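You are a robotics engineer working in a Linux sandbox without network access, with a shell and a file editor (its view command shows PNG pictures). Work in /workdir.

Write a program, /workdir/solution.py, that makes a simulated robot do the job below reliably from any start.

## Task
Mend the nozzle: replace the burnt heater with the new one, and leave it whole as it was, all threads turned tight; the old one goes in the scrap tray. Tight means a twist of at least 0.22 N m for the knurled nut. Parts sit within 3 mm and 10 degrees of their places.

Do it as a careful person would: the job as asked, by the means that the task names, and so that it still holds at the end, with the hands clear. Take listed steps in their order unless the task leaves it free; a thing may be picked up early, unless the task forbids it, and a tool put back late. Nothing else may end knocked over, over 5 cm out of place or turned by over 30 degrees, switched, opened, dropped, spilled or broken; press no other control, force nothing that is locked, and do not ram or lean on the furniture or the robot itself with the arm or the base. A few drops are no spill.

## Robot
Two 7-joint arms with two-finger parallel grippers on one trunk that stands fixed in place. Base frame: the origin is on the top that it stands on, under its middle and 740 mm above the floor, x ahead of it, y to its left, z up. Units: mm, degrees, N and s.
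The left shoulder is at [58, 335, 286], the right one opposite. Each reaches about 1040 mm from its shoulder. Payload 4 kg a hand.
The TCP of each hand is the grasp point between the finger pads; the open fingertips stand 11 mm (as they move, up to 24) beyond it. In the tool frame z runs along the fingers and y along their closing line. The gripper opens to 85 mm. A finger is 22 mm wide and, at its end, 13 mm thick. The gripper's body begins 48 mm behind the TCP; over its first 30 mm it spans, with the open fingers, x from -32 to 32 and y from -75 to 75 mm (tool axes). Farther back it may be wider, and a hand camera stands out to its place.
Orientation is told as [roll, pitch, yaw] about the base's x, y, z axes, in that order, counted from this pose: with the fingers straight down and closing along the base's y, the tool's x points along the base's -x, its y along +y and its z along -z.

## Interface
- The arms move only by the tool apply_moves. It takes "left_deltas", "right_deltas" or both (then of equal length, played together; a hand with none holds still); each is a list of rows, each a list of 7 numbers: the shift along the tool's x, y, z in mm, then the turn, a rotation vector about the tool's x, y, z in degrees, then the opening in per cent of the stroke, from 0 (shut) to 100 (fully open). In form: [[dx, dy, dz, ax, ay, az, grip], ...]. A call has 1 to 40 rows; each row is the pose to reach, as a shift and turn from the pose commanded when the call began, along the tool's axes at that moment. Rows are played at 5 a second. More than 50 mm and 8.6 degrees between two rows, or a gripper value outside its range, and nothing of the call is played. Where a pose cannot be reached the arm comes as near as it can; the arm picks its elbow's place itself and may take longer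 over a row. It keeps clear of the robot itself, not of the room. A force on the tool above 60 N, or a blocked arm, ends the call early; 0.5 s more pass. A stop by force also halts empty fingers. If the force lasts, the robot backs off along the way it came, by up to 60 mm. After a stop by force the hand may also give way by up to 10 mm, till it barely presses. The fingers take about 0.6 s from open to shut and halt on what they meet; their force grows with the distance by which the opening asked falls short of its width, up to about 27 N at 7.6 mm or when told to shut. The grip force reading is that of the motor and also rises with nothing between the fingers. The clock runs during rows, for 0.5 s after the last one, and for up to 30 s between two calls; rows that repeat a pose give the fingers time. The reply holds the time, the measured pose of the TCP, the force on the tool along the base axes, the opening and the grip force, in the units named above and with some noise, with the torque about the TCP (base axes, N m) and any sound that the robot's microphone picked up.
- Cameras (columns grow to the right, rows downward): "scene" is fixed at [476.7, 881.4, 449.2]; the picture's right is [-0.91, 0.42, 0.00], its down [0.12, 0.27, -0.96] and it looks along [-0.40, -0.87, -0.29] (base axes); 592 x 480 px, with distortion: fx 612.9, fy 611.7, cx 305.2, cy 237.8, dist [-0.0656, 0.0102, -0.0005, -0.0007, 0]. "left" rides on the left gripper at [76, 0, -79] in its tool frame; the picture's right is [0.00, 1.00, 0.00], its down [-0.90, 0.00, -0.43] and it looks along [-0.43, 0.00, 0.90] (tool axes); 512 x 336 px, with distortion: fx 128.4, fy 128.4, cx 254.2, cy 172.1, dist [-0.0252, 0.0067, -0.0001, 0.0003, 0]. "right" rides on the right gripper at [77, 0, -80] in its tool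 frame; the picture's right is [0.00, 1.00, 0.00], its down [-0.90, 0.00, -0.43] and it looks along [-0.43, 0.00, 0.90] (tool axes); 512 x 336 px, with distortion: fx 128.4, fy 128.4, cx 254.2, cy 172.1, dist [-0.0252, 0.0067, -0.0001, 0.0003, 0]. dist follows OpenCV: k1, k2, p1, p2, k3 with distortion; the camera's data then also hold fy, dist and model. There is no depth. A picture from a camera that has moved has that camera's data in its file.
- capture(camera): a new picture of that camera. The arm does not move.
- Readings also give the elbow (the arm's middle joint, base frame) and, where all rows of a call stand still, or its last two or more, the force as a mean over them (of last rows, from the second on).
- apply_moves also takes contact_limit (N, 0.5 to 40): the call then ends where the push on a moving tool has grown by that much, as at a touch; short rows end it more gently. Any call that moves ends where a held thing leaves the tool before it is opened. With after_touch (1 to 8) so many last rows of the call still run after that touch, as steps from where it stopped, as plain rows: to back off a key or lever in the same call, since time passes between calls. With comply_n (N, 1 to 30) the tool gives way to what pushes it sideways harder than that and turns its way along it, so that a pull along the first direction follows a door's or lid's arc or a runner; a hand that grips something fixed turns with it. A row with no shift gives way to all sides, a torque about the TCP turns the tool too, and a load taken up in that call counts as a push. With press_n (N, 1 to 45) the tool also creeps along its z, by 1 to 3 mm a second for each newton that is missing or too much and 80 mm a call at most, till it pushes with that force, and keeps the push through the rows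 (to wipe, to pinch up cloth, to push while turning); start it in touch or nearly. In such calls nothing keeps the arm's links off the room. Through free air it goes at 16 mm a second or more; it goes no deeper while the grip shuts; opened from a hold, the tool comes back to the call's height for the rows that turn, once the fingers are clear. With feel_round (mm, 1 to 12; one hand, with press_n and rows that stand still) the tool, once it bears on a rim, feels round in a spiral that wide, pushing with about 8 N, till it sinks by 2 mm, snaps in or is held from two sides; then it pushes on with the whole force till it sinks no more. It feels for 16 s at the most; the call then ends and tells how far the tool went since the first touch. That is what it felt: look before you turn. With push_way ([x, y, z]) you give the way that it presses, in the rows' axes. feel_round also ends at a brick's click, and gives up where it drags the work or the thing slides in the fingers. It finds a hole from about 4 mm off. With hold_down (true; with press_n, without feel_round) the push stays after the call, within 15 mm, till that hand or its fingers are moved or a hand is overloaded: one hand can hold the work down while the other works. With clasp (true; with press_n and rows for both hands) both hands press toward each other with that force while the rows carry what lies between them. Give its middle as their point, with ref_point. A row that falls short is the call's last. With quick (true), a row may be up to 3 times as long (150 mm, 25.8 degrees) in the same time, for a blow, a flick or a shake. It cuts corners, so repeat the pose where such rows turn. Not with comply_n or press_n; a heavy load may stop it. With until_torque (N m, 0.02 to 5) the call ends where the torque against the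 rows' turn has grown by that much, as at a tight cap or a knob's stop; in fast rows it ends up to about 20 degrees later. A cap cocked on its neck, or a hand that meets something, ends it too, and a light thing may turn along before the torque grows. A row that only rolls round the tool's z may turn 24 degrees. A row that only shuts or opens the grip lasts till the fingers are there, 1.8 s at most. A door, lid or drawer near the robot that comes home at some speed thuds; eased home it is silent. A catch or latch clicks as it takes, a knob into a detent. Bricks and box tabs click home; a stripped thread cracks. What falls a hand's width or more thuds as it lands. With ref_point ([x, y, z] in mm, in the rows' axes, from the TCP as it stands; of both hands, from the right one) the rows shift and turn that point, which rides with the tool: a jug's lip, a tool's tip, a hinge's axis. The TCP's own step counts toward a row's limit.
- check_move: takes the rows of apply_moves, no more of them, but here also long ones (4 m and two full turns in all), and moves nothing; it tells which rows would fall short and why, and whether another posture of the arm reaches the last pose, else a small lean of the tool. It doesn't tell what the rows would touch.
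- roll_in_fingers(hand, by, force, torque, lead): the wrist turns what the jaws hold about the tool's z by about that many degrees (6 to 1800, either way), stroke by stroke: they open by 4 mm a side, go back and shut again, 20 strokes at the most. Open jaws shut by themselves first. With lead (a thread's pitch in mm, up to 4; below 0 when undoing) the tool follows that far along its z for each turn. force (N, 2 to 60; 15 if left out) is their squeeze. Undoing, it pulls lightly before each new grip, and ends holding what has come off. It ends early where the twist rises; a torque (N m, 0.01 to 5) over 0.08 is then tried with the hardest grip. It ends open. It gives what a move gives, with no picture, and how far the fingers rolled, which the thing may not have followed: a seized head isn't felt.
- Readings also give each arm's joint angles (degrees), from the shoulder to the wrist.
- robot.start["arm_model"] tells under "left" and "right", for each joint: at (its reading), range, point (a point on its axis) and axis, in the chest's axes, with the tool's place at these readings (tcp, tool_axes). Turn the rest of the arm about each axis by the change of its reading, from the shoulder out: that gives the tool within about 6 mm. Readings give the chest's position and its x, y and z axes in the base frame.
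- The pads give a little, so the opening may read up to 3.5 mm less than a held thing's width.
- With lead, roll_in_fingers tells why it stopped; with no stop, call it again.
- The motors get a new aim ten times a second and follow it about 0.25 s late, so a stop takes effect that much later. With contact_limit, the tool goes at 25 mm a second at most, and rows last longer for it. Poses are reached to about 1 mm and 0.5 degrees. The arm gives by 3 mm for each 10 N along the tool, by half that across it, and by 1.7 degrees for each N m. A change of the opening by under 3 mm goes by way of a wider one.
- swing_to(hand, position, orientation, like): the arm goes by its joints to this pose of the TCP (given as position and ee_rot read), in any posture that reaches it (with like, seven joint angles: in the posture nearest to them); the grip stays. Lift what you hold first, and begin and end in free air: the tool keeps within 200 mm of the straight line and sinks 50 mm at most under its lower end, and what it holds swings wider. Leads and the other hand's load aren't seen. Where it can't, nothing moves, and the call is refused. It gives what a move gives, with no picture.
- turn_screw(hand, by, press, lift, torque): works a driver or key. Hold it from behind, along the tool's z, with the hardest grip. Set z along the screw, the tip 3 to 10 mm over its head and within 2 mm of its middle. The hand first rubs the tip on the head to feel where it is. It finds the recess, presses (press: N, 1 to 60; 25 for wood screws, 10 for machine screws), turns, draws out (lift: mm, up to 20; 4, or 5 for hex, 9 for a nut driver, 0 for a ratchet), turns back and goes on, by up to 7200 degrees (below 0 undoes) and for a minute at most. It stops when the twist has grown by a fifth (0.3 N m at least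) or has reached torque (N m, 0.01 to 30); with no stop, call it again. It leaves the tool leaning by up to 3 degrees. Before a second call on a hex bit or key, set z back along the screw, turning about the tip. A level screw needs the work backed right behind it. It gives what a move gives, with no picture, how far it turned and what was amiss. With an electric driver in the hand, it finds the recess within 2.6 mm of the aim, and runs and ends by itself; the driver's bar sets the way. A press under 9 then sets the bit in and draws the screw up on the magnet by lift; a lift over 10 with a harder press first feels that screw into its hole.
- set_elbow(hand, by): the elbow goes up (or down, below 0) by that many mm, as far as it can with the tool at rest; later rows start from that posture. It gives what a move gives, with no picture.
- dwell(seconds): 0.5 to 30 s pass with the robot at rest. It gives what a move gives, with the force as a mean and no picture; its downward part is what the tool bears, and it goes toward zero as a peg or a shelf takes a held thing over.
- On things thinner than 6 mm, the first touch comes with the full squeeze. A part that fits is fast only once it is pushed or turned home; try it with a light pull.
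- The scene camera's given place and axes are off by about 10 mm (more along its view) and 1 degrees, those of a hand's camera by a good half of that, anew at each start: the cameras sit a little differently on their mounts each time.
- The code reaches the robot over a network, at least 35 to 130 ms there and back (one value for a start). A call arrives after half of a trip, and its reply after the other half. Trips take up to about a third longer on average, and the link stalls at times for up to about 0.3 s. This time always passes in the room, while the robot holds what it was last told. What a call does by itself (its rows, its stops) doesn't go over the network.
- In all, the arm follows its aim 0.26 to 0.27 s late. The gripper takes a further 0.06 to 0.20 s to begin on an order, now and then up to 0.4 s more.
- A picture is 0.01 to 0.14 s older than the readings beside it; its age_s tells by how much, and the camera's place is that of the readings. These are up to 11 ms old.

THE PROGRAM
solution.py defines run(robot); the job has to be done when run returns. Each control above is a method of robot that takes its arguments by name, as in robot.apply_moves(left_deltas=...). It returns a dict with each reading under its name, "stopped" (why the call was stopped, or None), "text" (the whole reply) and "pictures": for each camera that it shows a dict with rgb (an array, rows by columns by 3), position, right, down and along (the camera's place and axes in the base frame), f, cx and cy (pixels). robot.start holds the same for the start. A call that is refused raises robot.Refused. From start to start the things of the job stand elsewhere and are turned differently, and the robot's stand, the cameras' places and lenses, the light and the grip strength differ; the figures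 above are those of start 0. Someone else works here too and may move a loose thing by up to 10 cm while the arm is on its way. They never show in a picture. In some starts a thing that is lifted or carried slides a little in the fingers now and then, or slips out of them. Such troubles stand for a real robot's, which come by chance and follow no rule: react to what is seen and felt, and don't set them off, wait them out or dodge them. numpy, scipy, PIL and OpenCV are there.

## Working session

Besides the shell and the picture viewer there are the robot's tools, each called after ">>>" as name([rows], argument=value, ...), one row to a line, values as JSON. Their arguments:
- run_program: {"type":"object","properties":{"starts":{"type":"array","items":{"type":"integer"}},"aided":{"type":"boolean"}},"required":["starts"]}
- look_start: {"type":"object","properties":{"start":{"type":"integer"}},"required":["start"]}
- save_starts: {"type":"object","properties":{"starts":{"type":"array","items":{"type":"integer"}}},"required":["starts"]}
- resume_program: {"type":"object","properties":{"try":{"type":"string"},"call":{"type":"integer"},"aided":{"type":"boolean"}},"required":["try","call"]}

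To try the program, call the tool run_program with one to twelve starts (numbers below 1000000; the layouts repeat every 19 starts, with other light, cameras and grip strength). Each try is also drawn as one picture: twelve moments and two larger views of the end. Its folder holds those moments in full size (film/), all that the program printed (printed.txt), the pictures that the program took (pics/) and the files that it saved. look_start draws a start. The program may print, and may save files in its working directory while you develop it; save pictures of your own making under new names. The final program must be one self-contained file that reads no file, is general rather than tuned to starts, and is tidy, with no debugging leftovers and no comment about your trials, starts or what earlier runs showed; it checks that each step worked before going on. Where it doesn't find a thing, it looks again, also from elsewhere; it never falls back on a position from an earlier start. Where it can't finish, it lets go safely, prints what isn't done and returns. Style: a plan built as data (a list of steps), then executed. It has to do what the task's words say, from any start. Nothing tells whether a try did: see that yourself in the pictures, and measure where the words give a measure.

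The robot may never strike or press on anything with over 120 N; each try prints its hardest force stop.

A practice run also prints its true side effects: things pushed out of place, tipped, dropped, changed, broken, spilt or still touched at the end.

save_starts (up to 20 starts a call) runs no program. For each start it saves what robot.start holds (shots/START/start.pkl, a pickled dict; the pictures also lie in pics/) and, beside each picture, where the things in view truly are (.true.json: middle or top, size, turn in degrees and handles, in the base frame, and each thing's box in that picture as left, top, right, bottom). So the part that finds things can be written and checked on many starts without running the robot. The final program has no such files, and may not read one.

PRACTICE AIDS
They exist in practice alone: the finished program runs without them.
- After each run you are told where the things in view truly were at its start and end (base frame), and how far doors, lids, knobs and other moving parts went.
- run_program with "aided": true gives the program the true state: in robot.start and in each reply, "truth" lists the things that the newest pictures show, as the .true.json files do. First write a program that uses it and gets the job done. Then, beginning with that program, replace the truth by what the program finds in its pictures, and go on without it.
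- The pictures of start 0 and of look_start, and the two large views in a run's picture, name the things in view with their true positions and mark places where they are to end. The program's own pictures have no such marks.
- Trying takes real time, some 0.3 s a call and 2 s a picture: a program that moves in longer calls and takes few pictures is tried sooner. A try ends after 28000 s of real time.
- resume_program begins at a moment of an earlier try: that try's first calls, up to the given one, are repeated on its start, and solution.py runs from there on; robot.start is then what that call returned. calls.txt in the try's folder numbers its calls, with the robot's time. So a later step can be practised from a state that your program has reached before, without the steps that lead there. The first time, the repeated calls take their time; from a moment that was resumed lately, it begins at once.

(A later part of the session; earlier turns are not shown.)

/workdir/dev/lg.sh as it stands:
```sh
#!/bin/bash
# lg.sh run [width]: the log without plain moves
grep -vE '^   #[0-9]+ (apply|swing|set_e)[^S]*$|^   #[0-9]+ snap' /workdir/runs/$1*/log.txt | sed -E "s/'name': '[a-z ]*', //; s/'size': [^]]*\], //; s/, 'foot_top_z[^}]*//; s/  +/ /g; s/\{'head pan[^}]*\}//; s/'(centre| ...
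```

View /workdir/runs/042_start219/film.png

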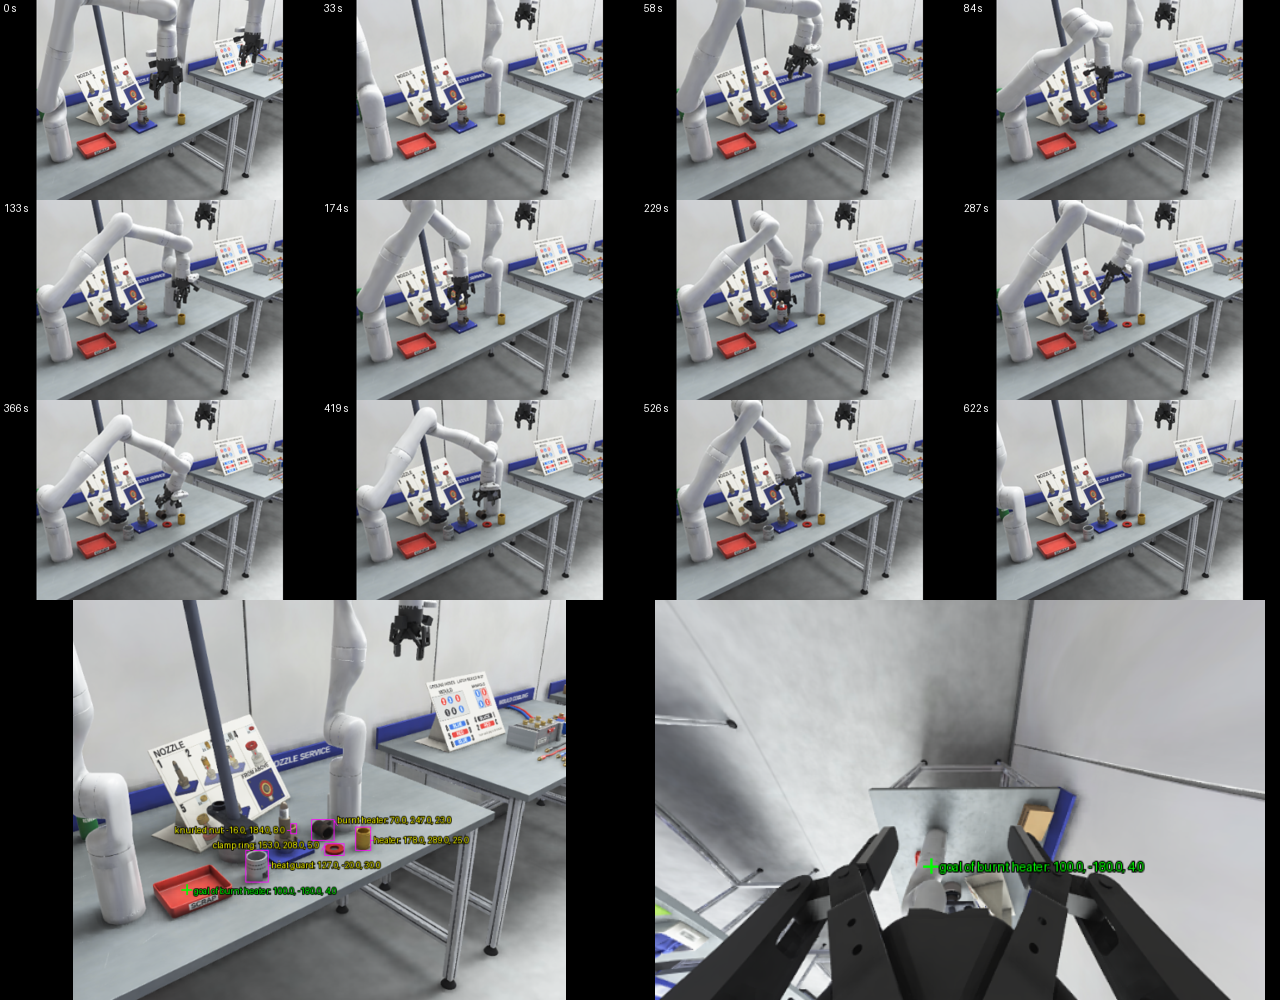

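```bash
cd /workdir && bash dev/lg.sh 042_start220 170 | sed -n '/Step 11/,$p' | grep -v "^with_plug True" | head -150
```

```text
== Step 11: put the burnt heater in the scrap tray.
next_move left tray score 13 put [105.4 175.4 61.5 130. -30. ]
 #99 apply l t282/383 p[125.6 -103.9 186.4] r[-0.2 -30.0 129.9] T0.02 w0.3 q[86 45 25 72 -24 96 -9] STOP 10: the held thing left the tool 
== Trouble: the burnt heater did not come up: stopped in row 10 (left hand): the held thing left the tool; the commanded pose is now the measured one.
with_plug False burnt heater at [ 119.9 -100.5 50. ] err [-0.6 0.3 0. ] yaw 13.6 tilt 0.0/0
locate burnt heater lost hand glimpse=[ 119.9 -100.5 74.4] [0.04, 0.23, 0.32, 0.4]
locate burnt heater at [ 119.9 -100.5 50. ] err [-0.6 0.3 0. ] yaw 2.4 tilt 0.0/0 post glimpse=[ 119.9 -100.5 74.4] [0.16, 0.24, 0.24, 0.52]
next_move left tray score 13 put [105.4 175.4 61.5 130. -30. ]
CHAOS drop burnt heater [ 188.1 -363.9 125. 51.7 50. ]
== Trouble: chaos drop of the burnt heater.
locate burnt heater lost hand glimpse=[ 205.5 -472.4 20.5] [0.61, 0.61, 0.61]
with_plug False burnt heater FALLEN mid=[ 209. -471.8 20.5] axis=[-0.96, 0.27, 0] truth={[203, -482, 16], 67, 90}
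locate burnt heater lost hand glimpse=[ 209. -471.8 20.5] [0.54, 0.53, 0.54]
locate burnt heater FALLEN mid=[ 208.7 -472.4 20.5] axis=[-0.96, 0.27, 0] truth={[203, -482, 16], 67, 90} bench glimpse=[ 208.7 -472.4 20.5] [0.42, 0.42, 0.42]
next_move right tray score 24 put [ 95.5 182. 37. 167.5 -30. ]
calibrate right mount [0. 0. 0. 0. 0. 0.] [0.44]
confirm True burnt heater FALLEN mid=[ 208.7 -472.4 20.5] axis=[-0.96, 0.27, 0] truth={[203, -482, 16], 67, 90} moved [0. 0. 0.] []
check_hold burnt heater FALLEN mid=[ 99.8 180.3 92.1] axis=[-0.98, 0.22, -0.01] truth={[199, -482, 16], 70, 90} change [ 0. -0. 0. -0. 0. -0.] [0.24, 0.27]
calibrate right mount [ 0.7 5.5 -5.5 -0.5 -0.1 0.1] [0.5]
confirm True scrap tray at [100.8 180.9 0. ] err [0.8 0.9 0. ] yaw 0.5 tilt 0.0/0 moved [0. 0. 0.] []
lower burnt heater above -12.9
== Trouble: the burnt heater did not come to rest at the height of the tray.
move_from_hand right tray score 3 put [ 96.6 181.9 42.5 167.2 -30.1]
check_hold burnt heater FALLEN mid=[ 99.3 181. 94.7] axis=[-0.98, 0.22, 0.01] truth={[199, -482, 16], 70, 90} change [ 0. -0. 0. -0. 0. -0.] [0.22, 0.24]
confirm True scrap tray at [ 99.3 182.1 0. ] err [-0.7 2.1 0. ] yaw -0.7 tilt 0.0/0 moved [-1.5 1.2 0. ] [0.56]
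lower burnt heater above -14.4
== Trouble: the burnt heater did not come to rest at the height of the tray.
move_from_hand right bench score 2 put [ 229.6 -419.9 38.5 79.7 -30.1]
check_hold burnt heater FALLEN mid=[ 230. -425.8 88.8] axis=[0.17, 0.99, 0] truth={[199, -482, 16], 70, 90} change [ 0. -0. 0. -0. 0. -0.] [0.21, 0.24]
lower burnt heater above -12.0
with_plug False burnt heater FALLEN mid=[ 249.4 -482. 20.5] axis=[0.84, 0.55, 0] truth={[199, -482, 16], 70, 90}
locate burnt heater lost bench glimpse=[ 249.4 -482. 20.5] [0.63, 0.65, 0.66]
== Trouble: the left arm did not get there: the arm fell short.
with_plug False burnt heater FALLEN mid=[ 249.4 -482. 20.5] axis=[0.84, 0.55, 0] truth={[199, -482, 16], 70, 90}
locate burnt heater lost bench glimpse=[ 249.4 -482. 20.5] [0.63, 0.65, 0.66]
with_plug False burnt heater FALLEN mid=[ 202.5 -472.1 20.5] axis=[0.94, -0.33, -0] truth={[199, -482, 16], 70, 90}
locate burnt heater lost bench glimpse=[ 202.5 -472.1 20.5] [0.52, 0.31, 0.31]
locate burnt heater FALLEN mid=[ 202.9 -472.2 20.5] axis=[0.94, -0.35, -0] truth={[199, -482, 16], 70, 90} bench glimpse=[ 202.9 -472.2 20.5] [0.56, 0.56, 0.29]
next_move left tray score 10 put [117.3 178.2 46.1 166.3 -30. ]
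confirm True burnt heater FALLEN mid=[ 203. -471.6 20.5] axis=[0.94, -0.34, -0] truth={[199, -482, 16], 70, 90} moved [0.1 0.4 0. ] [0.62]
check_hold burnt heater FALLEN mid=[104. 182.4 88.2] axis=[-0.24, -0.97, 0] truth={[93, 185, 82], -14, 90} change [-0.8 3.8 0. -0. 0. 2.2] [0.22, 0.53]
confirm True scrap tray at [ 97.9 180.2 0. ] err [-2.1 0.2 0. ] yaw 0.0 tilt 0.0/0 moved [-1.4 -1.9 0. ] [0.6]
 #187 apply l t596/794 p[119.6 178.9 47.9] r[-0.1 -32.2 166.5] T-0.01 w49.8 q[39 37 -2 136 -21 38 -7] STOP 18: touch 
lower burnt heater above 2.9
confirm True scrap tray at [ 97.7 179.5 0. ] err [-2.3 -0.5 0. ] yaw 0.3 tilt 0.0/0 moved [-0.2 -0.7 0. ] [0.63]
with_plug False burnt heater FALLEN mid=[ 96.3 193.8 29.6] axis=[-0, 0, -1] truth={[95, 185, 20], -13, 90}
locate burnt heater lost tray glimpse=[ 96.3 193.8 29.6] [0.25, 0.34, 0.28]
locate burnt heater lost tray glimpse=None [0.25, 0.21, 0.25]
with_plug False burnt heater FALLEN mid=[ 95.7 193.2 29.6] axis=[-0, 0, -1] truth={[95, 185, 20], -13, 90}
locate burnt heater lost tray glimpse=[ 95.7 193.2 29.6] [0.3, 0.3, 0.27]
locate burnt heater lost tray glimpse=None [0.28, 0.24, 0.27]
locate burnt heater lost tray glimpse=None [0.28, 0.2, 0.18]
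locate burnt heater FALLEN mid=[140.2 34.6 20.5] axis=[0.92, -0.39, 0] truth={[95, 185, 20], -13, 90} bench glimpse=[140.2 34.6 20.5] [0.32, 0.21, 0.23]
next_move right tray score 1 put [110.1 178.3 46.1 177.3 -30. ]
confirm True burnt heater FALLEN mid=[136.8 35.4 20.5] axis=[0.97, -0.24, 0] truth={[95, 185, 20], -13, 90} moved [-4.6 -2.9 0. ] [0.36]
 #222 REFUSED apply_moves row 1 steps farther than a row can; nothing moved
== Trouble: row 1 steps farther than a row can; nothing moved.
Traceback (most recent call last):
 File "solution.py", line 1655, in attempt
 step(job, *arguments)
 ~~~~^^^^^^^^^^^^^^^^^
 File "solution.py", line 1827, in bring
 return _bring(J,name,place)
 File "solution.py", line 1426, in bring
 self.pick(part, move)
 ~~~~~~~~~^^^^^^^^^^^^
 File "solution.py", line 1449, in pick
 blocked = arm.play(way_down[[0, 0]]) or arm.play(way_down, contact_limit=8) or norm(place_of(arm.pose - tool)) > 6
 ~~~~~~~~^^^^^^^^^^^^^^^^^^
 File "solution.py", line 655, in play
 reply = self.robot.apply_moves(**self.rows(batch, grips), **options)
 File "solution.py", line 1691, in f
 try: r = getattr(s.r, name)(**kw)
 ~~~~~~~~~~~~~~~~~~^^^^^^
Refused: row 1 steps farther than a row can; nothing moved

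next_move right tray score 2 put [110.1 178.3 46.1 177.3 -30. ]
confirm True burnt heater FALLEN mid=[133.9 34.1 20.5] axis=[1, -0.07, 0] truth={[95, 185, 20], -13, 90} moved [-3.5 -5.3 0. ] [0.36]
 #227 REFUSED apply_moves row 1 steps farther than a row can; nothing moved
== Trouble: row 1 steps farther than a row can; nothing moved.
Traceback (most recent call last):
 File "solution.py", line 1655, in attempt
 step(job, *arguments)
 ~~~~^^^^^^^^^^^^^^^^^
 File "solution.py", line 1827, in bring
 return _bring(J,name,place)
 File "solution.py", line 1426, in bring
 self.pick(part, move)
 ~~~~~~~~~^^^^^^^^^^^^
 File "solution.py", line 1449, in pick
 blocked = arm.play(way_down[[0, 0]]) or arm.play(way_down, contact_limit=8) or norm(place_of(arm.pose - tool)) > 6
 ~~~~~~~~^^^^^^^^^^^^^^^^^^
 File "solution.py", line 655, in play
 reply = self.robot.apply_moves(**self.rows(batch, grips), **options)
 File "solution.py", line 1691, in f
 try: r = getattr(s.r, name)(**kw)
 ~~~~~~~~~~~~~~~~~~^^^^^^
Refused: row 1 steps farther than a row can; nothing moved

next_move right tray score 1 put [110.1 178.3 46.1 177.3 -30. ]
confirm True burnt heater FALLEN mid=[131.9 27.7 20.5] axis=[1, 0.09, 0] truth={[95, 185, 20], -13, 90} moved [ -2. -10.4 0. ] [0.36]
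== Trouble: the burnt heater has shifted.
with_plug False burnt heater FALLEN mid=[123.5 177.2 24.5] axis=[-0.23, -0.97, -0] truth={[95, 185, 20], -13, 90}
locate burnt heater lost bench glimpse=[123.5 177.2 24.5] [0.58, 0.37, 0.26]
== Trouble: the left arm did not get there: the arm fell short.
with_plug False burnt heater FALLEN mid=[123.5 177.2 24.5] axis=[-0.23, -0.97, -0] truth={[95, 185, 20], -13, 90}
locate burnt heater lost bench glimpse=[123.5 177.2 24.5] [0.58, 0.37, 0.26]
locate burnt heater lost bench glimpse=None [0.28, 0.29, 0.27]
with_plug False burnt heater FALLEN mid=[106. 181.8 24.5] axis=[-0.22, -0.98, -0] truth={[95, 185, 20], -13, 90}
locate burnt heater lost bench glimpse=[106. 181.8 24.5] [0.46, 0.35, 0.35]
locate burnt heater FALLEN mid=[104.2 177. 29.6] axis=[-0, 0, -1] truth={[95, 185, 20], -13, 90} tray glimpse=[104.2 177. 29.6] [0.37, 0.26, 0.32]
== Step 12: fit the new heater.
next_move left post score 2 put [ 119.9 -100.5 109. 71.5 0. ]
      6  check the arm would meet the other arm
== Trouble: the left arm did not get there: there is no clear way.
next_move left bench score -6 put [ 10.6 -204.4 59. -70. -15. ]
confirm True new heater at [ 96.2 -226.8 0. ] err [-0.5 -0.8 0. ] yaw 2.7 tilt 0.0/0 moved [-0.2 -0.1 0. ] [0.59]
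CHAOS drop new heater [ 201.4 -437.8 157.3 47.6 55. ]
== Trouble: chaos drop of the new heater.
with_plug False new heater FALLEN mid=[ 96.9 -570.1 20.5] axis=[-0.41, 0.91, 0] truth={[88, -574, 16], 24, 90}
locate new heater lost hand glimpse=[ 96.9 -570.1 20.5] [0.55, 0.55, 0.43]
locate new heater lost hand glimpse=[ 99.1 -569.4 20.5] [0.51, 0.51, 0.5]
locate new heater FALLEN mid=[ 99. -567.7 20.5] axis=[0.37, -0.93, -0] truth={[88, -574, 16], 24, 90} bench glimpse=[ 99. -567.7 20.5] [0.51, 0.51, 0.34]
next_move right bench score 18 put [ 191.9 -430. 42.1 150. -30. ]
confirm True new heater FALLEN mid=[ 99.8 -570.8 20.5] axis=[0.36, -0.93, -0] truth={[88, -574, 16], 24, 90} moved [ 1.1 -2.9 0. ] [0.53]
check_hold new heater FALLEN mid=[ 184. -425.5 92.7] axis=[0.5, 0.87, 0] truth={[191, -430, 86], 151, 90} change [ 1.6 -3.4 0. 0. -0. -0.5] [0.4, 0.53]
 #292 apply r t978/1312 p[189.4 -429.0 41.5] r[0.1 -30.4 149.8] T0.01 w50.0 q[-21 39 18 132 -11 42 18] STOP 18: touch 
lower new heater above 2.5
locate new heater lost bench glimpse=[ 182.1 -427. 20.5] [0.48, 0.48, 0.48]
locate new heater FALLEN mid=[ 180.4 -423.3 20.5] axis=[0.48, 0.88, 0] truth={[189, -429, 16], 150, 90} bench glimpse=[ 180.4 -423.3 20.5] [0.57, 0.45, 0.32]
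next_move left bench score 3 put [ 7.1 -162.1 57.5 170. -30. ]
next_move left bench score 8 put [ 175.3 -380.5 47.8 50. 45. ]
 check the arm would meet the other arm
confirm True new heater FALLEN mid=[ 179.7 -424.1 20.5] axis=[0.48, 0.88, 0] truth={[189, -429, 16], 150, 90} moved [-0.8 -0.7 0. ] [0.54]
 check the arm would meet the other arm
check_hold new heater at [ 168. -387.2 71.1] err [ 0.2 -0.4 0.1] yaw -1.3 tilt 0.2/1 change [-0. -0. 0. -0. 0. 0.] [0.45, 0.52]
 #315 apply l t1049/1403 p[175.2 -380.2 47.2] r[-0.1 45.1 49.9] T0.02 w40.3 q[54 64 -21 71 -42 36 102] STOP 21: touch 
lower new heater above -0.3
locate new heater lost bench glimpse=[ 167.6 -389.8 24.4] [0.47, 0.47, 0.36]
locate new heater at [ 167.7 -389.8 0. ] err [-0.1 -1.1 0. ] yaw -0.5 tilt 0.0/0 bench glimpse=[ 167.7 -389.8 24.4] [0.64, 0.64, 0.24]
```

```bash
cd /workdir && grep -n -A16 "next_move right tray score 24" runs/042_start220/log.txt | sed -E "s/  +/ /g; s/\{'head.*//" | cut -c1-200; grep -h -B3 "did not get there: the arm fell short" runs/042_start22*/log.txt | sed -E "s/  +/ /g; s/\{'head.*//" | cut -c1-200 | head -70
```

```text
162:next_move right tray score 24 put [ 95.5 182. 37. 167.5 -30. ] 2.4s
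163- #131 apply r t405/561 p[203.7 -471.3 104.4] r[0.0 -30.1 163.9] F[-0.3 -0.2 0.1] T-0.02 w55.3 q[-49 32 -23 124 20 59 -5] 
164- #133 snap023_right
165-calibrate right mount [0. 0. 0. 0. 0. 0.] [0.44] 0.6s
166-confirm True burnt heater FALLEN mid=[ 208.7 -472.4 20.5] axis=[-0.96, 0.27, 0.0] truth={'name': 'burnt heater', 'centre': [203.0, -482.0, 16.0], 'size': [41.0, 64.0, 50.0], 'yaw': 67.0, 'tilt': 9
167- #134 apply r t407/565 p[203.6 -471.3 104.4] r[0.0 -30.1 163.9] F[-0.24 -0.02 -0.02] T0.03 w55.3 q[-49 32 -23 124 20 59 -5] 
168- #135 apply r t411/567 p[203.9 -471.4 34.3] r[0.1 -30.2 163.9] F[0.6 0.4 1.0] T0.02 w55.3 q[-45 42 -18 126 25 47 -10] 
169- #136 apply r t412/568 p[204.3 -472.0 38.5] r[0.1 -30.1 163.8] F[1.5 1.62 9.97] T-0.09 w41.1 q[-46 42 -18 125 25 48 -10] 
170- #137 apply r t414/570 p[202.9 -471.7 104.6] r[0.1 -30.0 163.8] F[0.6 1.1 0.0] T-0.03 w55.0 q[-49 31 -23 124 20 59 -5] 
171- #139 apply r t422/575 p[95.4 181.3 110.1] r[-0.1 -29.8 167.2] F[0.4 -0.7 -0.2] T0.00 w55.0 q[48 48 -35 90 -6 49 -82] 
172- #140 snap024_right
173-check_hold burnt heater FALLEN mid=[ 99.8 180.3 92.1] axis=[-0.98, 0.22, -0.01] truth={'name': 'burnt heater', 'centre': [199.0, -482.0, 16.0], 'size': [41.0, 64.0, 50.0], 'yaw': 70.0, 'tilt': 90,
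174-calibrate right mount [ 0.7 5.5 -5.5 -0.5 -0.1 0.1] [0.5] 0.4s
175-confirm True scrap tray at [100.8 180.9 0. ] err [0.8 0.9 0. ] yaw 0.5 tilt 0.0/0 moved [0. 0. 0.] [] 0.4s
176- #141 apply r t424/578 p[97.0 182.5 113.5] r[0.0 -30.5 167.1] F[-0.6 -0.7 -0.4] T0.00 w55.7 q[48 48 -35 90 -6 50 -82] 
177- #142 apply r t429/581 p[95.9 182.7 29.6] r[0.0 -30.5 167.1] F[0.0 -0.3 0.5] T-0.01 w55.3 q[49 57 -33 92 -4 41 -79] 
178-lower burnt heater above -12.9 3.8s
with_plug False burnt heater FALLEN mid=[ 249.4 -482. 20.5] axis=[0.84, 0.55, 0.0] truth={'name': 'burnt heater', 'centre': [199.0, -482.0, 16.0], 'size': [41.0, 64.0, 50.0], 'yaw': 70.0, 'tilt': 90, 
locate burnt heater lost bench glimpse=[ 249.4 -482. 20.5] [0.63, 0.65, 0.66] 7.7s
 #161 apply l t484/646 p[492.5 24.9 408.7] r[0.1 23.6 111.0] F[0.4 -0.9 0.4] T-0.01 w65.2 q[34 16 11 74 -21 74 48] 
== Trouble: the left arm did not get there: the arm fell short.
--
with_plug False burnt heater FALLEN mid=[123.5 177.2 24.5] axis=[-0.23, -0.97, -0.0] truth={'name': 'burnt heater', 'centre': [95.0, 185.0, 20.0], 'size': [41.0, 64.0, 50.0], 'yaw': -13.0, 'tilt': 90,
locate burnt heater lost bench glimpse=[123.5 177.2 24.5] [0.58, 0.37, 0.26] 4.4s
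 #237 apply l t800/1060 p[133.0 127.2 185.8] r[-0.2 -30.6 100.1] F[0.1 -0.3 0.4] T0.01 w65.2 q[36 32 -55 113 20 80 -23] 
== Trouble: the left arm did not get there: the arm fell short.
--
 #1186 snap254_scene
locate ring lost bench glimpse=[176.8 241.4 5.1] [0.67, 0.67, 0.67] 3.2s
 #1188 apply r t3112/4165 p[419.8 -6.5 221.0] r[0.3 -0.3 145.7] F[-0.8 -0.2 0.3] T0.01 w64.9 q[42 28 0 86 0 67 -76] 
== Trouble: the right arm did not get there: the arm fell short.
--
locate new heater lost bench glimpse=[182.6 390.8 20.5] [0.52, 0.52, 0.52] 3.6s
 #271 apply r t899/1214 p[522.7 -72.4 316.3] r[-0.1 9.9 -101.8] F[0.3 0.1 -0.1] T-0.01 w65.2 q[31 26 11 72 -13 77 59] 
 #272 apply r t904/1218 p[197.5 374.2 113.9] r[0.0 15.1 -39.7] F[-0.6 -0.6 -0.4] T-0.01 w65.2 q[71 63 -8 39 -7 72 68] 
== Trouble: the right arm did not get there: the arm fell short.
```

```bash
cd /workdir && bash dev/lg.sh 042_start220 170 | sed -n '/Step 14/,$p' | grep -v "^with_plug True" | head -60;  bash dev/lg.sh 042_start221 170 | sed -n '/Step 14/,$p' | head -90
```

```text
== Step 14: refit the clamp ring.
CHAOS flip belief ring
next_move left bench score 16 put [ 108.2 -220.5 16.5 -140. -0. ]
confirm True ring FALLEN mid=[ 215.5 -295.8 5.1] axis=[0, 0, -1] truth={[216, -295, 5], -90, 0} moved [-0.1 -0.5 0. ] [0.64]
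 #372 apply l t1179/1602 p[214.8 -296.7 26.2] r[0.3 0.2 58.7] T0.04 w65.8 q[74 62 -6 57 5 62 42] STOP 15: touch 
== Trouble: the fingers missed the ring.
locate ring lost bench glimpse=[ 159.5 -282.8 5.1] [0.63, 0.64, 0.64]
locate ring FALLEN mid=[ 159.6 -282.9 5.1] axis=[-0, -0, -1] truth={[160, -282, 5], -86, 0} bench glimpse=[ 159.6 -282.9 5.1] [0.72, 0.72, 0.35]
next_move left bench score 16 put [ 110.7 -218.4 16.1 -140. -15. ]
confirm True ring FALLEN mid=[ 160.4 -282.6 5.1] axis=[0, -0, -1] truth={[160, -282, 5], -86, 0} moved [0.7 0.2 0. ] [0.75]
== Trouble: the ring did not come up: the arm fell short.
move_from_hand left bench score 16 put [ 109.7 -219.3 22.1 -140.2 -15.2]
check_hold ring FALLEN mid=[ 109.6 -220.9 73.8] axis=[0, -0, -1] truth={[161, -283, 5], -85, 0} change [ 0. 0. 0. -0. -0. -0.] [0.13, 0.17]
 #392 apply l t1231/1684 p[109.9 -219.1 19.8] r[0.0 -15.1 -140.3] T0.01 w65.9 q[86 49 14 94 -41 39 -84] STOP 20: touch 
lower ring above -2.3
locate ring lost bench glimpse=[ 161.3 -284.5 5.1] [0.72, 0.72, 0.41]
locate ring FALLEN mid=[ 161. -284.3 5.1] axis=[0, 0, -1] truth={[161, -283, 5], -85, 0} bench glimpse=[ 161. -284.3 5.1] [0.7, 0.7, 0.28]
      2 == Trouble: no arm has room to stand the ring up.
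locate ring lost bench glimpse=[ 143. -265.3 26. ] [0.3, 0.31, 0.28]
locate ring lost bench glimpse=[ 161.3 -284. 5.1] [0.58, 0.58, 0.57]
locate ring FALLEN mid=[ 160.8 -284. 5.1] axis=[-0, -0, -1] truth={[161, -283, 5], -85, 0} bench glimpse=[ 160.8 -284. 5.1] [0.62, 0.62, 0.34]
next_move left bench score 15 put [ 110.7 -218.4 16.1 -140. -15. ]
confirm True ring FALLEN mid=[ 161.5 -283.8 5.1] axis=[-0, -0, -1] truth={[161, -283, 5], -85, 0} moved [0.6 0.2 0. ] [0.74]
== Trouble: the ring did not come up: the arm fell short.
move_from_hand left bench score 17 put [ 109.6 -219.3 22.3 -140. -15.1]
check_hold ring FALLEN mid=[ 106.9 -220.9 74.8] axis=[-0, 0, -1] truth={[161, -284, 5], -86, 0} change [ 0. -0. 0. -0. -0. -0.] [0.12, 0.16]
 #422 apply l t1347/1865 p[109.0 -219.8 19.7] r[0.0 -15.1 -139.9] T-0.02 w65.7 q[87 49 16 94 -43 39 -84] STOP 21: touch 
lower ring above -2.6
locate ring lost bench glimpse=[ 161.7 -284.5 5.1] [0.71, 0.71, 0.4]
locate ring FALLEN mid=[ 161.3 -284.5 5.1] axis=[0, 0, -1] truth={[161, -284, 5], -86, 0} bench glimpse=[ 161.3 -284.5 5.1] [0.7, 0.7, 0.28]
      3 == Trouble: no arm has room to stand the ring up.
locate ring lost bench glimpse=[ 143.8 -265.7 26. ] [0.29, 0.31, 0.23]
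locate ring lost bench glimpse=[ 161.3 -284.5 5.1] [0.58, 0.57, 0.57]
locate ring FALLEN mid=[ 161.3 -284.6 5.1] axis=[-0, -0, -1] truth={[161, -284, 5], -86, 0} bench glimpse=[ 161.3 -284.6 5.1] [0.62, 0.62, 0.31]
next_move left bench score 15 put [ 110.7 -218.4 16.1 -140. -15. ]
confirm True ring FALLEN mid=[ 161.7 -284.6 5.1] axis=[-0, -0, -1] truth={[161, -284, 5], -86, 0} moved [0.4 0. 0. ] [0.74]
== Trouble: the ring did not come up: the arm fell short.
move_from_hand left bench score 17 put [ 110.2 -218.8 22.4 -140.1 -15.4]
check_hold ring FALLEN mid=[ 108.4 -220.6 73.8] axis=[-0, 0, -1] truth={[163, -287, 5], -86, 0} change [-0. 0. 0. -0. 0. -0.] [0.13, 0.16]
 #452 apply l t1463/2052 p[110.9 -219.1 19.7] r[-0.2 -15.5 -139.7] T-0.03 w66.4 q[90 50 21 94 -48 42 -79] STOP 21: touch 
lower ring above -2.7
locate ring lost bench glimpse=[ 163.5 -287.6 5.1] [0.72, 0.72, 0.36]
locate ring FALLEN mid=[ 163.5 -287.6 5.1] axis=[0, 0, -1] truth={[163, -287, 5], -86, 0} bench glimpse=[ 163.5 -287.6 5.1] [0.68, 0.68, 0.34]
      3 == Trouble: no arm has room to stand the ring up.
locate ring lost bench glimpse=[ 146.4 -268.9 26. ] [0.31, 0.31, 0.29]
locate ring lost bench glimpse=[ 163.1 -287.5 5.1] [0.58, 0.57, 0.58]
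locate ring FALLEN mid=[ 163.1 -287.6 5.1] axis=[-0, -0, -1] truth={[163, -287, 5], -86, 0} bench glimpse=[ 163.1 -287.6 5.1] [0.63, 0.63, 0.34]
next_move left bench score 15 put [ 110.7 -218.4 16.1 -140. -15. ]
confirm True ring FALLEN mid=[ 163.7 -287.3 5.1] axis=[-0, -0, -1] truth={[163, -287, 5], -86, 0} moved [0.7 0.3 0. ] [0.74]
== Trouble: the ring did not come up: the arm fell short.
move_from_hand left bench score 17 put [ 109.1 -219.8 22.4 -140. -15. ]
check_hold ring FALLEN mid=[ 107.2 -219.1 73. ] axis=[0.01, 0, -1] truth={[164, -288, 5], -87, 0} change [ 0. 0. 0. 0. 0. -0.] [0.12, 0.16]
 #482 apply l t1588/2233 p[109.5 -221.1 19.6] r[0.1 -14.7 -139.7] T-0.01 w67.0 q[81 48 6 93 -31 36 -93] STOP 21: touch 
lower ring above -2.8
locate ring lost bench glimpse=[ 164.2 -288.9 5.1] [0.7, 0.7, 0.39]
locate ring FALLEN mid=[ 164.1 -288.7 5.1] axis=[0, 0, -1] truth={[164, -288, 5], -87, 0} bench glimpse=[ 164.1 -288.7 5.1] [0.67, 0.67, 0.33]
      3 == Trouble: no arm has room to stand the ring up.
== Not done: refit the clamp ring; screw the nut on tight; take the hands away.
== Step 14: refit the clamp ring.
CHAOS flip belief ring
next_move right bench score 11 put [190.6 172.5 16.1 -30. 15. ]
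confirm True ring FALLEN mid=[-16.7 210.6 5.1] axis=[0, -0, -1] truth={[-16, 210, 5], 90, 0} moved [-0.3 0.5 0. ] [0.53]
== Trouble: the ring did not come up: the arm fell short.
move_from_hand right bench score 24 put [191.2 172.1 22.1 -29.8 15. ]
check_hold ring FALLEN mid=[187.9 174. 73.8] axis=[-0, -0.01, -1] truth={[-16, 211, 5], 90, 0} change [-0. 0. 0. 0. -0. -0.] [0.09, 0.09]
 #175 apply r t471/617 p[191.5 172.9 19.8] r[-0.3 14.8 -30] T0.02 w66.0 q[59 49 -12 94 -10 37 91] STOP 21: touch 
lower ring above -2.3
locate ring lost bench glimpse=[-15.1 212. 5.1] [0.66, 0, 0.35]
locate ring FALLEN mid=[-15.5 212. 5.1] axis=[0, 0, -1] truth={[-16, 211, 5], 90, 0} bench glimpse=[-15.5 212. 5.1] [0.62, 0.62, 0.34]
next_move right bench score 10 put [ 187.7 174.1 16.5 -150. -0. ]
confirm True ring FALLEN mid=[-16.4 212. 5.1] axis=[0, 0, -1] truth={[-16, 211, 5], 90, 0} moved [-0.9 0. 0. ] [0.55]
check_hold ring FALLEN mid=[187.7 174.6 74.2] axis=[-0, -0, -1] truth={[187, 174, 74], -31, 0} change [0. 0. 0. 0. 0. 0.] [0.61, 0.63]
 #193 apply r t513/675 p[188.7 174.3 20.8] r[0.0 -0.1 -149.9] T0.02 w51.7 q[89 50 23 91 -25 44 -25] STOP 20: touch 
lower ring above 0.6
locate ring lost bench glimpse=[187.8 174.2 5.1] [0.59, 0.59, 0.33]
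locate ring FALLEN mid=[187.7 174.3 5.1] axis=[-0, 0, -1] truth={[188, 174, 5], -31, 0} bench glimpse=[187.7 174.3 5.1] [0.64, 0.64, 0.24]
next_move right bench score 14 put [187.7 102.1 16.5 20. -0. ]
confirm True ring FALLEN mid=[188.1 174.7 5.1] axis=[-0, 0, -1] truth={[188, 174, 5], -31, 0} moved [0.4 0.5 0. ] [0.61]
check_hold ring FALLEN mid=[188.2 102.4 75. ] axis=[-0, -0, -1] truth={[188, 102, 74], 139, 0} change [0. 0. 0. 0. 0. 0.] [0.67, 0.73]
 #211 apply r t564/750 p[186.6 101.5 20.7] r[-0.1 0.2 19.7] T-0.03 w51.9 q[62 44 -17 105 21 34 108] STOP 19: touch 
lower ring above 0.5
locate ring lost bench glimpse=[187.8 101.9 5.1] [0.68, 0.68, 0.34]
locate ring FALLEN mid=[188. 102. 5.1] axis=[-0, 0, -1] truth={[188, 102, 5], 139, 0} bench glimpse=[188. 102. 5.1] [0.67, 0.67, 0.27]
next_move right bench score 12 put [187.8 210.1 16.5 -20. -0. ]
confirm True ring FALLEN mid=[188.4 101.8 5.1] axis=[-0, 0, -1] truth={[188, 102, 5], 139, 0} moved [ 0.5 -0.2 0. ] [0.63]
check_hold ring FALLEN mid=[188.6 210.6 74.1] axis=[-0, -0, -1] truth={[189, 211, 74], -21, 0} change [ 0. -0. 0. -0. 0. -0.] [0.64, 0.67]
 #229 apply r t613/812 p[187.4 210.1 20.8] r[0.0 0.1 -20.1] T0.00 w52.0 q[72 52 -8 82 9 46 77] STOP 20: touch 
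lower ring above 0.6
locate ring lost bench glimpse=[187.7 210.4 5.1] [0.62, 0.62, 0.35]
locate ring FALLEN mid=[188.1 210.3 5.1] axis=[-0, 0, -1] truth={[188, 210, 5], -21, 0} bench glimpse=[188.1 210.3 5.1] [0.64, 0.64, 0.26]
next_move right bench score 13 put [187.7 102.1 16.5 20. -0. ]
confirm True ring FALLEN mid=[188.7 210.3 5.1] axis=[-0, 0, -1] truth={[188, 210, 5], -21, 0} moved [ 0.7 -0. 0. ] [0.61]
check_hold ring FALLEN mid=[188. 101.7 75. ] axis=[-0, -0, -1] truth={[188, 102, 74], 171, 0} change [ 0. 0. 0. 0. -0. 0.] [0.69, 0.73]
 #247 apply r t660/874 p[186.4 102.1 20.8] r[-0.1 0.2 19.7] T0.01 w52.1 q[62 44 -18 105 22 34 106] STOP 19: touch 
lower ring above 0.7
locate ring lost bench glimpse=[187.9 102.8 5.1] [0.68, 0.68, 0.35]
locate ring FALLEN mid=[188. 103. 5.1] axis=[-0, 0, -1] truth={[188, 103, 5], 171, 0} bench glimpse=[188. 103. 5.1] [0.67, 0.67, 0.27]
next_move right bench score 19 put [ 187.8 210.1 16.5 -130. -0. ]
confirm True ring FALLEN mid=[188.6 102.5 5.1] axis=[-0, 0, -1] truth={[188, 103, 5], 171, 0} moved [ 0.5 -0.4 0. ] [0.62]
check_hold ring FALLEN mid=[188.1 210.3 73.8] axis=[-0, -0, -1] truth={[188, 210, 73], -100, 0} change [ 0. 0. 0. 0. 0. -0.] [0.6, 0.62]
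 #265 apply r t707/943 p[188.5 210.0 20.7] r[0.0 -0.1 -130.1] T-0.03 w52.0 q[86 52 17 83 -18 48 -13] STOP 20: touch 
lower ring above 0.6
locate ring lost bench glimpse=[188.3 210.2 5.1] [0.58, 0.58, 0.32]
locate ring FALLEN mid=[187.9 210.2 5.1] axis=[0, 0, -1] truth={[188, 210, 5], -100, 0} bench glimpse=[187.9 210.2 5.1] [0.63, 0.63, 0.26]
next_move right bench score 14 put [187.7 102.1 16.5 20. -0. ]
confirm True ring FALLEN mid=[188.5 209.8 5.1] axis=[0, 0, -1] truth={[188, 210, 5], -100, 0} moved [ 0.6 -0.4 0. ] [0.62]
check_hold ring FALLEN mid=[188.1 102.3 74.8] axis=[-0, -0.01, -1] truth={[188, 102, 74], 110, 0} change [-0. 0. 0. -0. -0. 0.] [0.7, 0.73]
 #283 apply r t760/1016 p[187.5 101.8 21.1] r[-0.2 0.3 19.8] T0.00 w52.0 q[62 44 -18 105 22 35 107] STOP 19: touch 
lower ring above 0.8
locate ring lost bench glimpse=[187.8 102.5 5.1] [0.69, 0.69, 0.36]
locate ring FALLEN mid=[187.9 102.4 5.1] axis=[0, 0, -1] truth={[188, 102, 5], 110, 0} bench glimpse=[187.9 102.4 5.1] [0.67, 0.67, 0.27]
next_move right bench score 12 put [187.8 210.1 16.5 -10. -0. ]
confirm True ring FALLEN mid=[188.6 101.9 5.1] axis=[0, 0, -1] truth={[188, 102, 5], 110, 0} moved [ 0.7 -0.5 0. ] [0.62]
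check_hold ring FALLEN mid=[188.4 210.5 73.4] axis=[-0, -0, -1] truth={[189, 210, 72], -41, 0} change [-0. 0. 0. 0. 0. 0.] [0.65, 0.7]
 #301 apply r t809/1076 p[187.7 209.8 21] r[-0.3 0.2 -10.2] T-0.01 w52.1 q[70 52 -11 82 12 47 85] STOP 18: touch 
lower ring above 0.9
== Trouble: the ring does not get to the post.
locate ring lost bench glimpse=[188. 210. 5.1] [0.65, 0.65, 0.35]
locate ring FALLEN mid=[188.1 209.9 5.1] axis=[-0, 0, -1] truth={[188, 210, 5], -41, 0} bench glimpse=[188.1 209.9 5.1] [0.66, 0.66, 0.24]
next_move right bench score 13 put [187.7 102.1 16.5 20. -0. ]
confirm True ring FALLEN mid=[188.8 210. 5.1] axis=[-0, 0, -1] truth={[188, 210, 5], -41, 0} moved [0.7 0.1 0. ] [0.62]
check_hold ring FALLEN mid=[187.4 102.4 74.9] axis=[-0, -0.01, -1] truth={[188, 103, 75], 138, 1} change [0. 0. 0. 0. 0. 0.] [0.71, 0.72]
 #320 apply r t854/1132 p[187.0 102.1 21.1] r[-0.3 0.2 20.1] T0.01 w52.0 q[62 44 -18 105 22 35 107] STOP 19: touch 
lower ring above 0.8
locate ring lost bench glimpse=[188.1 102.9 5.1] [0.68, 0.68, 0.35]
locate ring FALLEN mid=[188.1 102.9 5.1] axis=[-0, 0, -1] truth={[188, 103, 5], 139, 0} bench glimpse=[188.1 102.9 5.1] [0.67, 0.67, 0.27]
next_move right bench score 12 put [187.8 210.1 16.5 -20. -0. ]
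confirm True ring FALLEN mid=[188.5 102.7 5.1] axis=[-0, 0, -1] truth={[188, 103, 5], 139, 0} moved [ 0.4 -0.2 0. ] [0.63]
check_hold ring FALLEN mid=[187.7 209.9 73.5] axis=[0, -0, -1] truth={[188, 210, 73], -22, 0} change [0. 0. 0. 0. 0. 0.] [0.57, 0.67]
 #338 apply r t900/1193 p[188.7 210.3 20.9] r[-0.1 -0.1 -20.1] T-0.02 w52.0 q[71 52 -9 82 10 47 76] STOP 19: touch 
lower ring above 0.8
locate ring lost bench glimpse=[188. 210.9 5.1] [0.62, 0.62, 0.32]
locate ring FALLEN mid=[188.1 210.9 5.1] axis=[-0, 0, -1] truth={[188, 211, 5], -22, 0} bench glimpse=[188.1 210.9 5.1] [0.65, 0.65, 0.26]
next_move right bench score 13 put [187.7 102.1 16.5 20. -0. ]
confirm True ring FALLEN mid=[188.7 210.6 5.1] axis=[-0, 0, -1] truth={[188, 211, 5], -22, 0} moved [ 0.6 -0.3 0. ] [0.6]
check_hold ring FALLEN mid=[187.6 102.6 74.5] axis=[-0, -0, -1] truth={[188, 103, 74], 169, 0} change [ 0. 0. 0. 0. -0. -0.] [0.7, 0.73]
 #356 apply r t944/1249 p[186.8 101.3 20.8] r[-0.1 0.2 19.7] T-0.01 w51.8 q[61 44 -19 105 23 35 106] STOP 19: touch 
lower ring above 0.7
locate ring lost bench glimpse=[187.7 102.3 5.1] [0.67, 0.67, 0.35]
locate ring FALLEN mid=[188. 102.3 5.1] axis=[-0, 0, -1] truth={[188, 102, 5], 169, 0} bench glimpse=[188. 102.3 5.1] [0.66, 0.66, 0.26]
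next_move right bench score 19 put [ 187.8 210.1 16.5 -130. -0. ]
confirm True ring FALLEN mid=[188.3 102. 5.1] axis=[-0, 0, -1] truth={[188, 102, 5], 169, 0} moved [ 0.3 -0.3 0. ] [0.61]
check_hold ring FALLEN mid=[188.5 211.2 74.3] axis=[-0, 0, -1] truth={[188, 211, 74], -102, 0} change [ 0. 0. 0. 0. 0. -0.] [0.57, 0.62]
 #374 apply r t984/1297 p[188.1 211.0 21.1] r[0.1 -0.4 -130.3] T0.02 w52.1 q[85 52 16 82 -17 48 -14] STOP 19: touch 
lower ring above 1.0
locate ring lost bench glimpse=[187.7 210.9 5.1] [0.59, 0.59, 0.32]
locate ring FALLEN mid=[187.7 210.8 5.1] axis=[0, 0, -1] truth={[188, 210, 5], -102, 0} bench glimpse=[187.7 210.8 5.1] [0.64, 0.64, 0.25]
next_move right bench score 14 put [187.7 102.1 16.5 20. -0. ]
```

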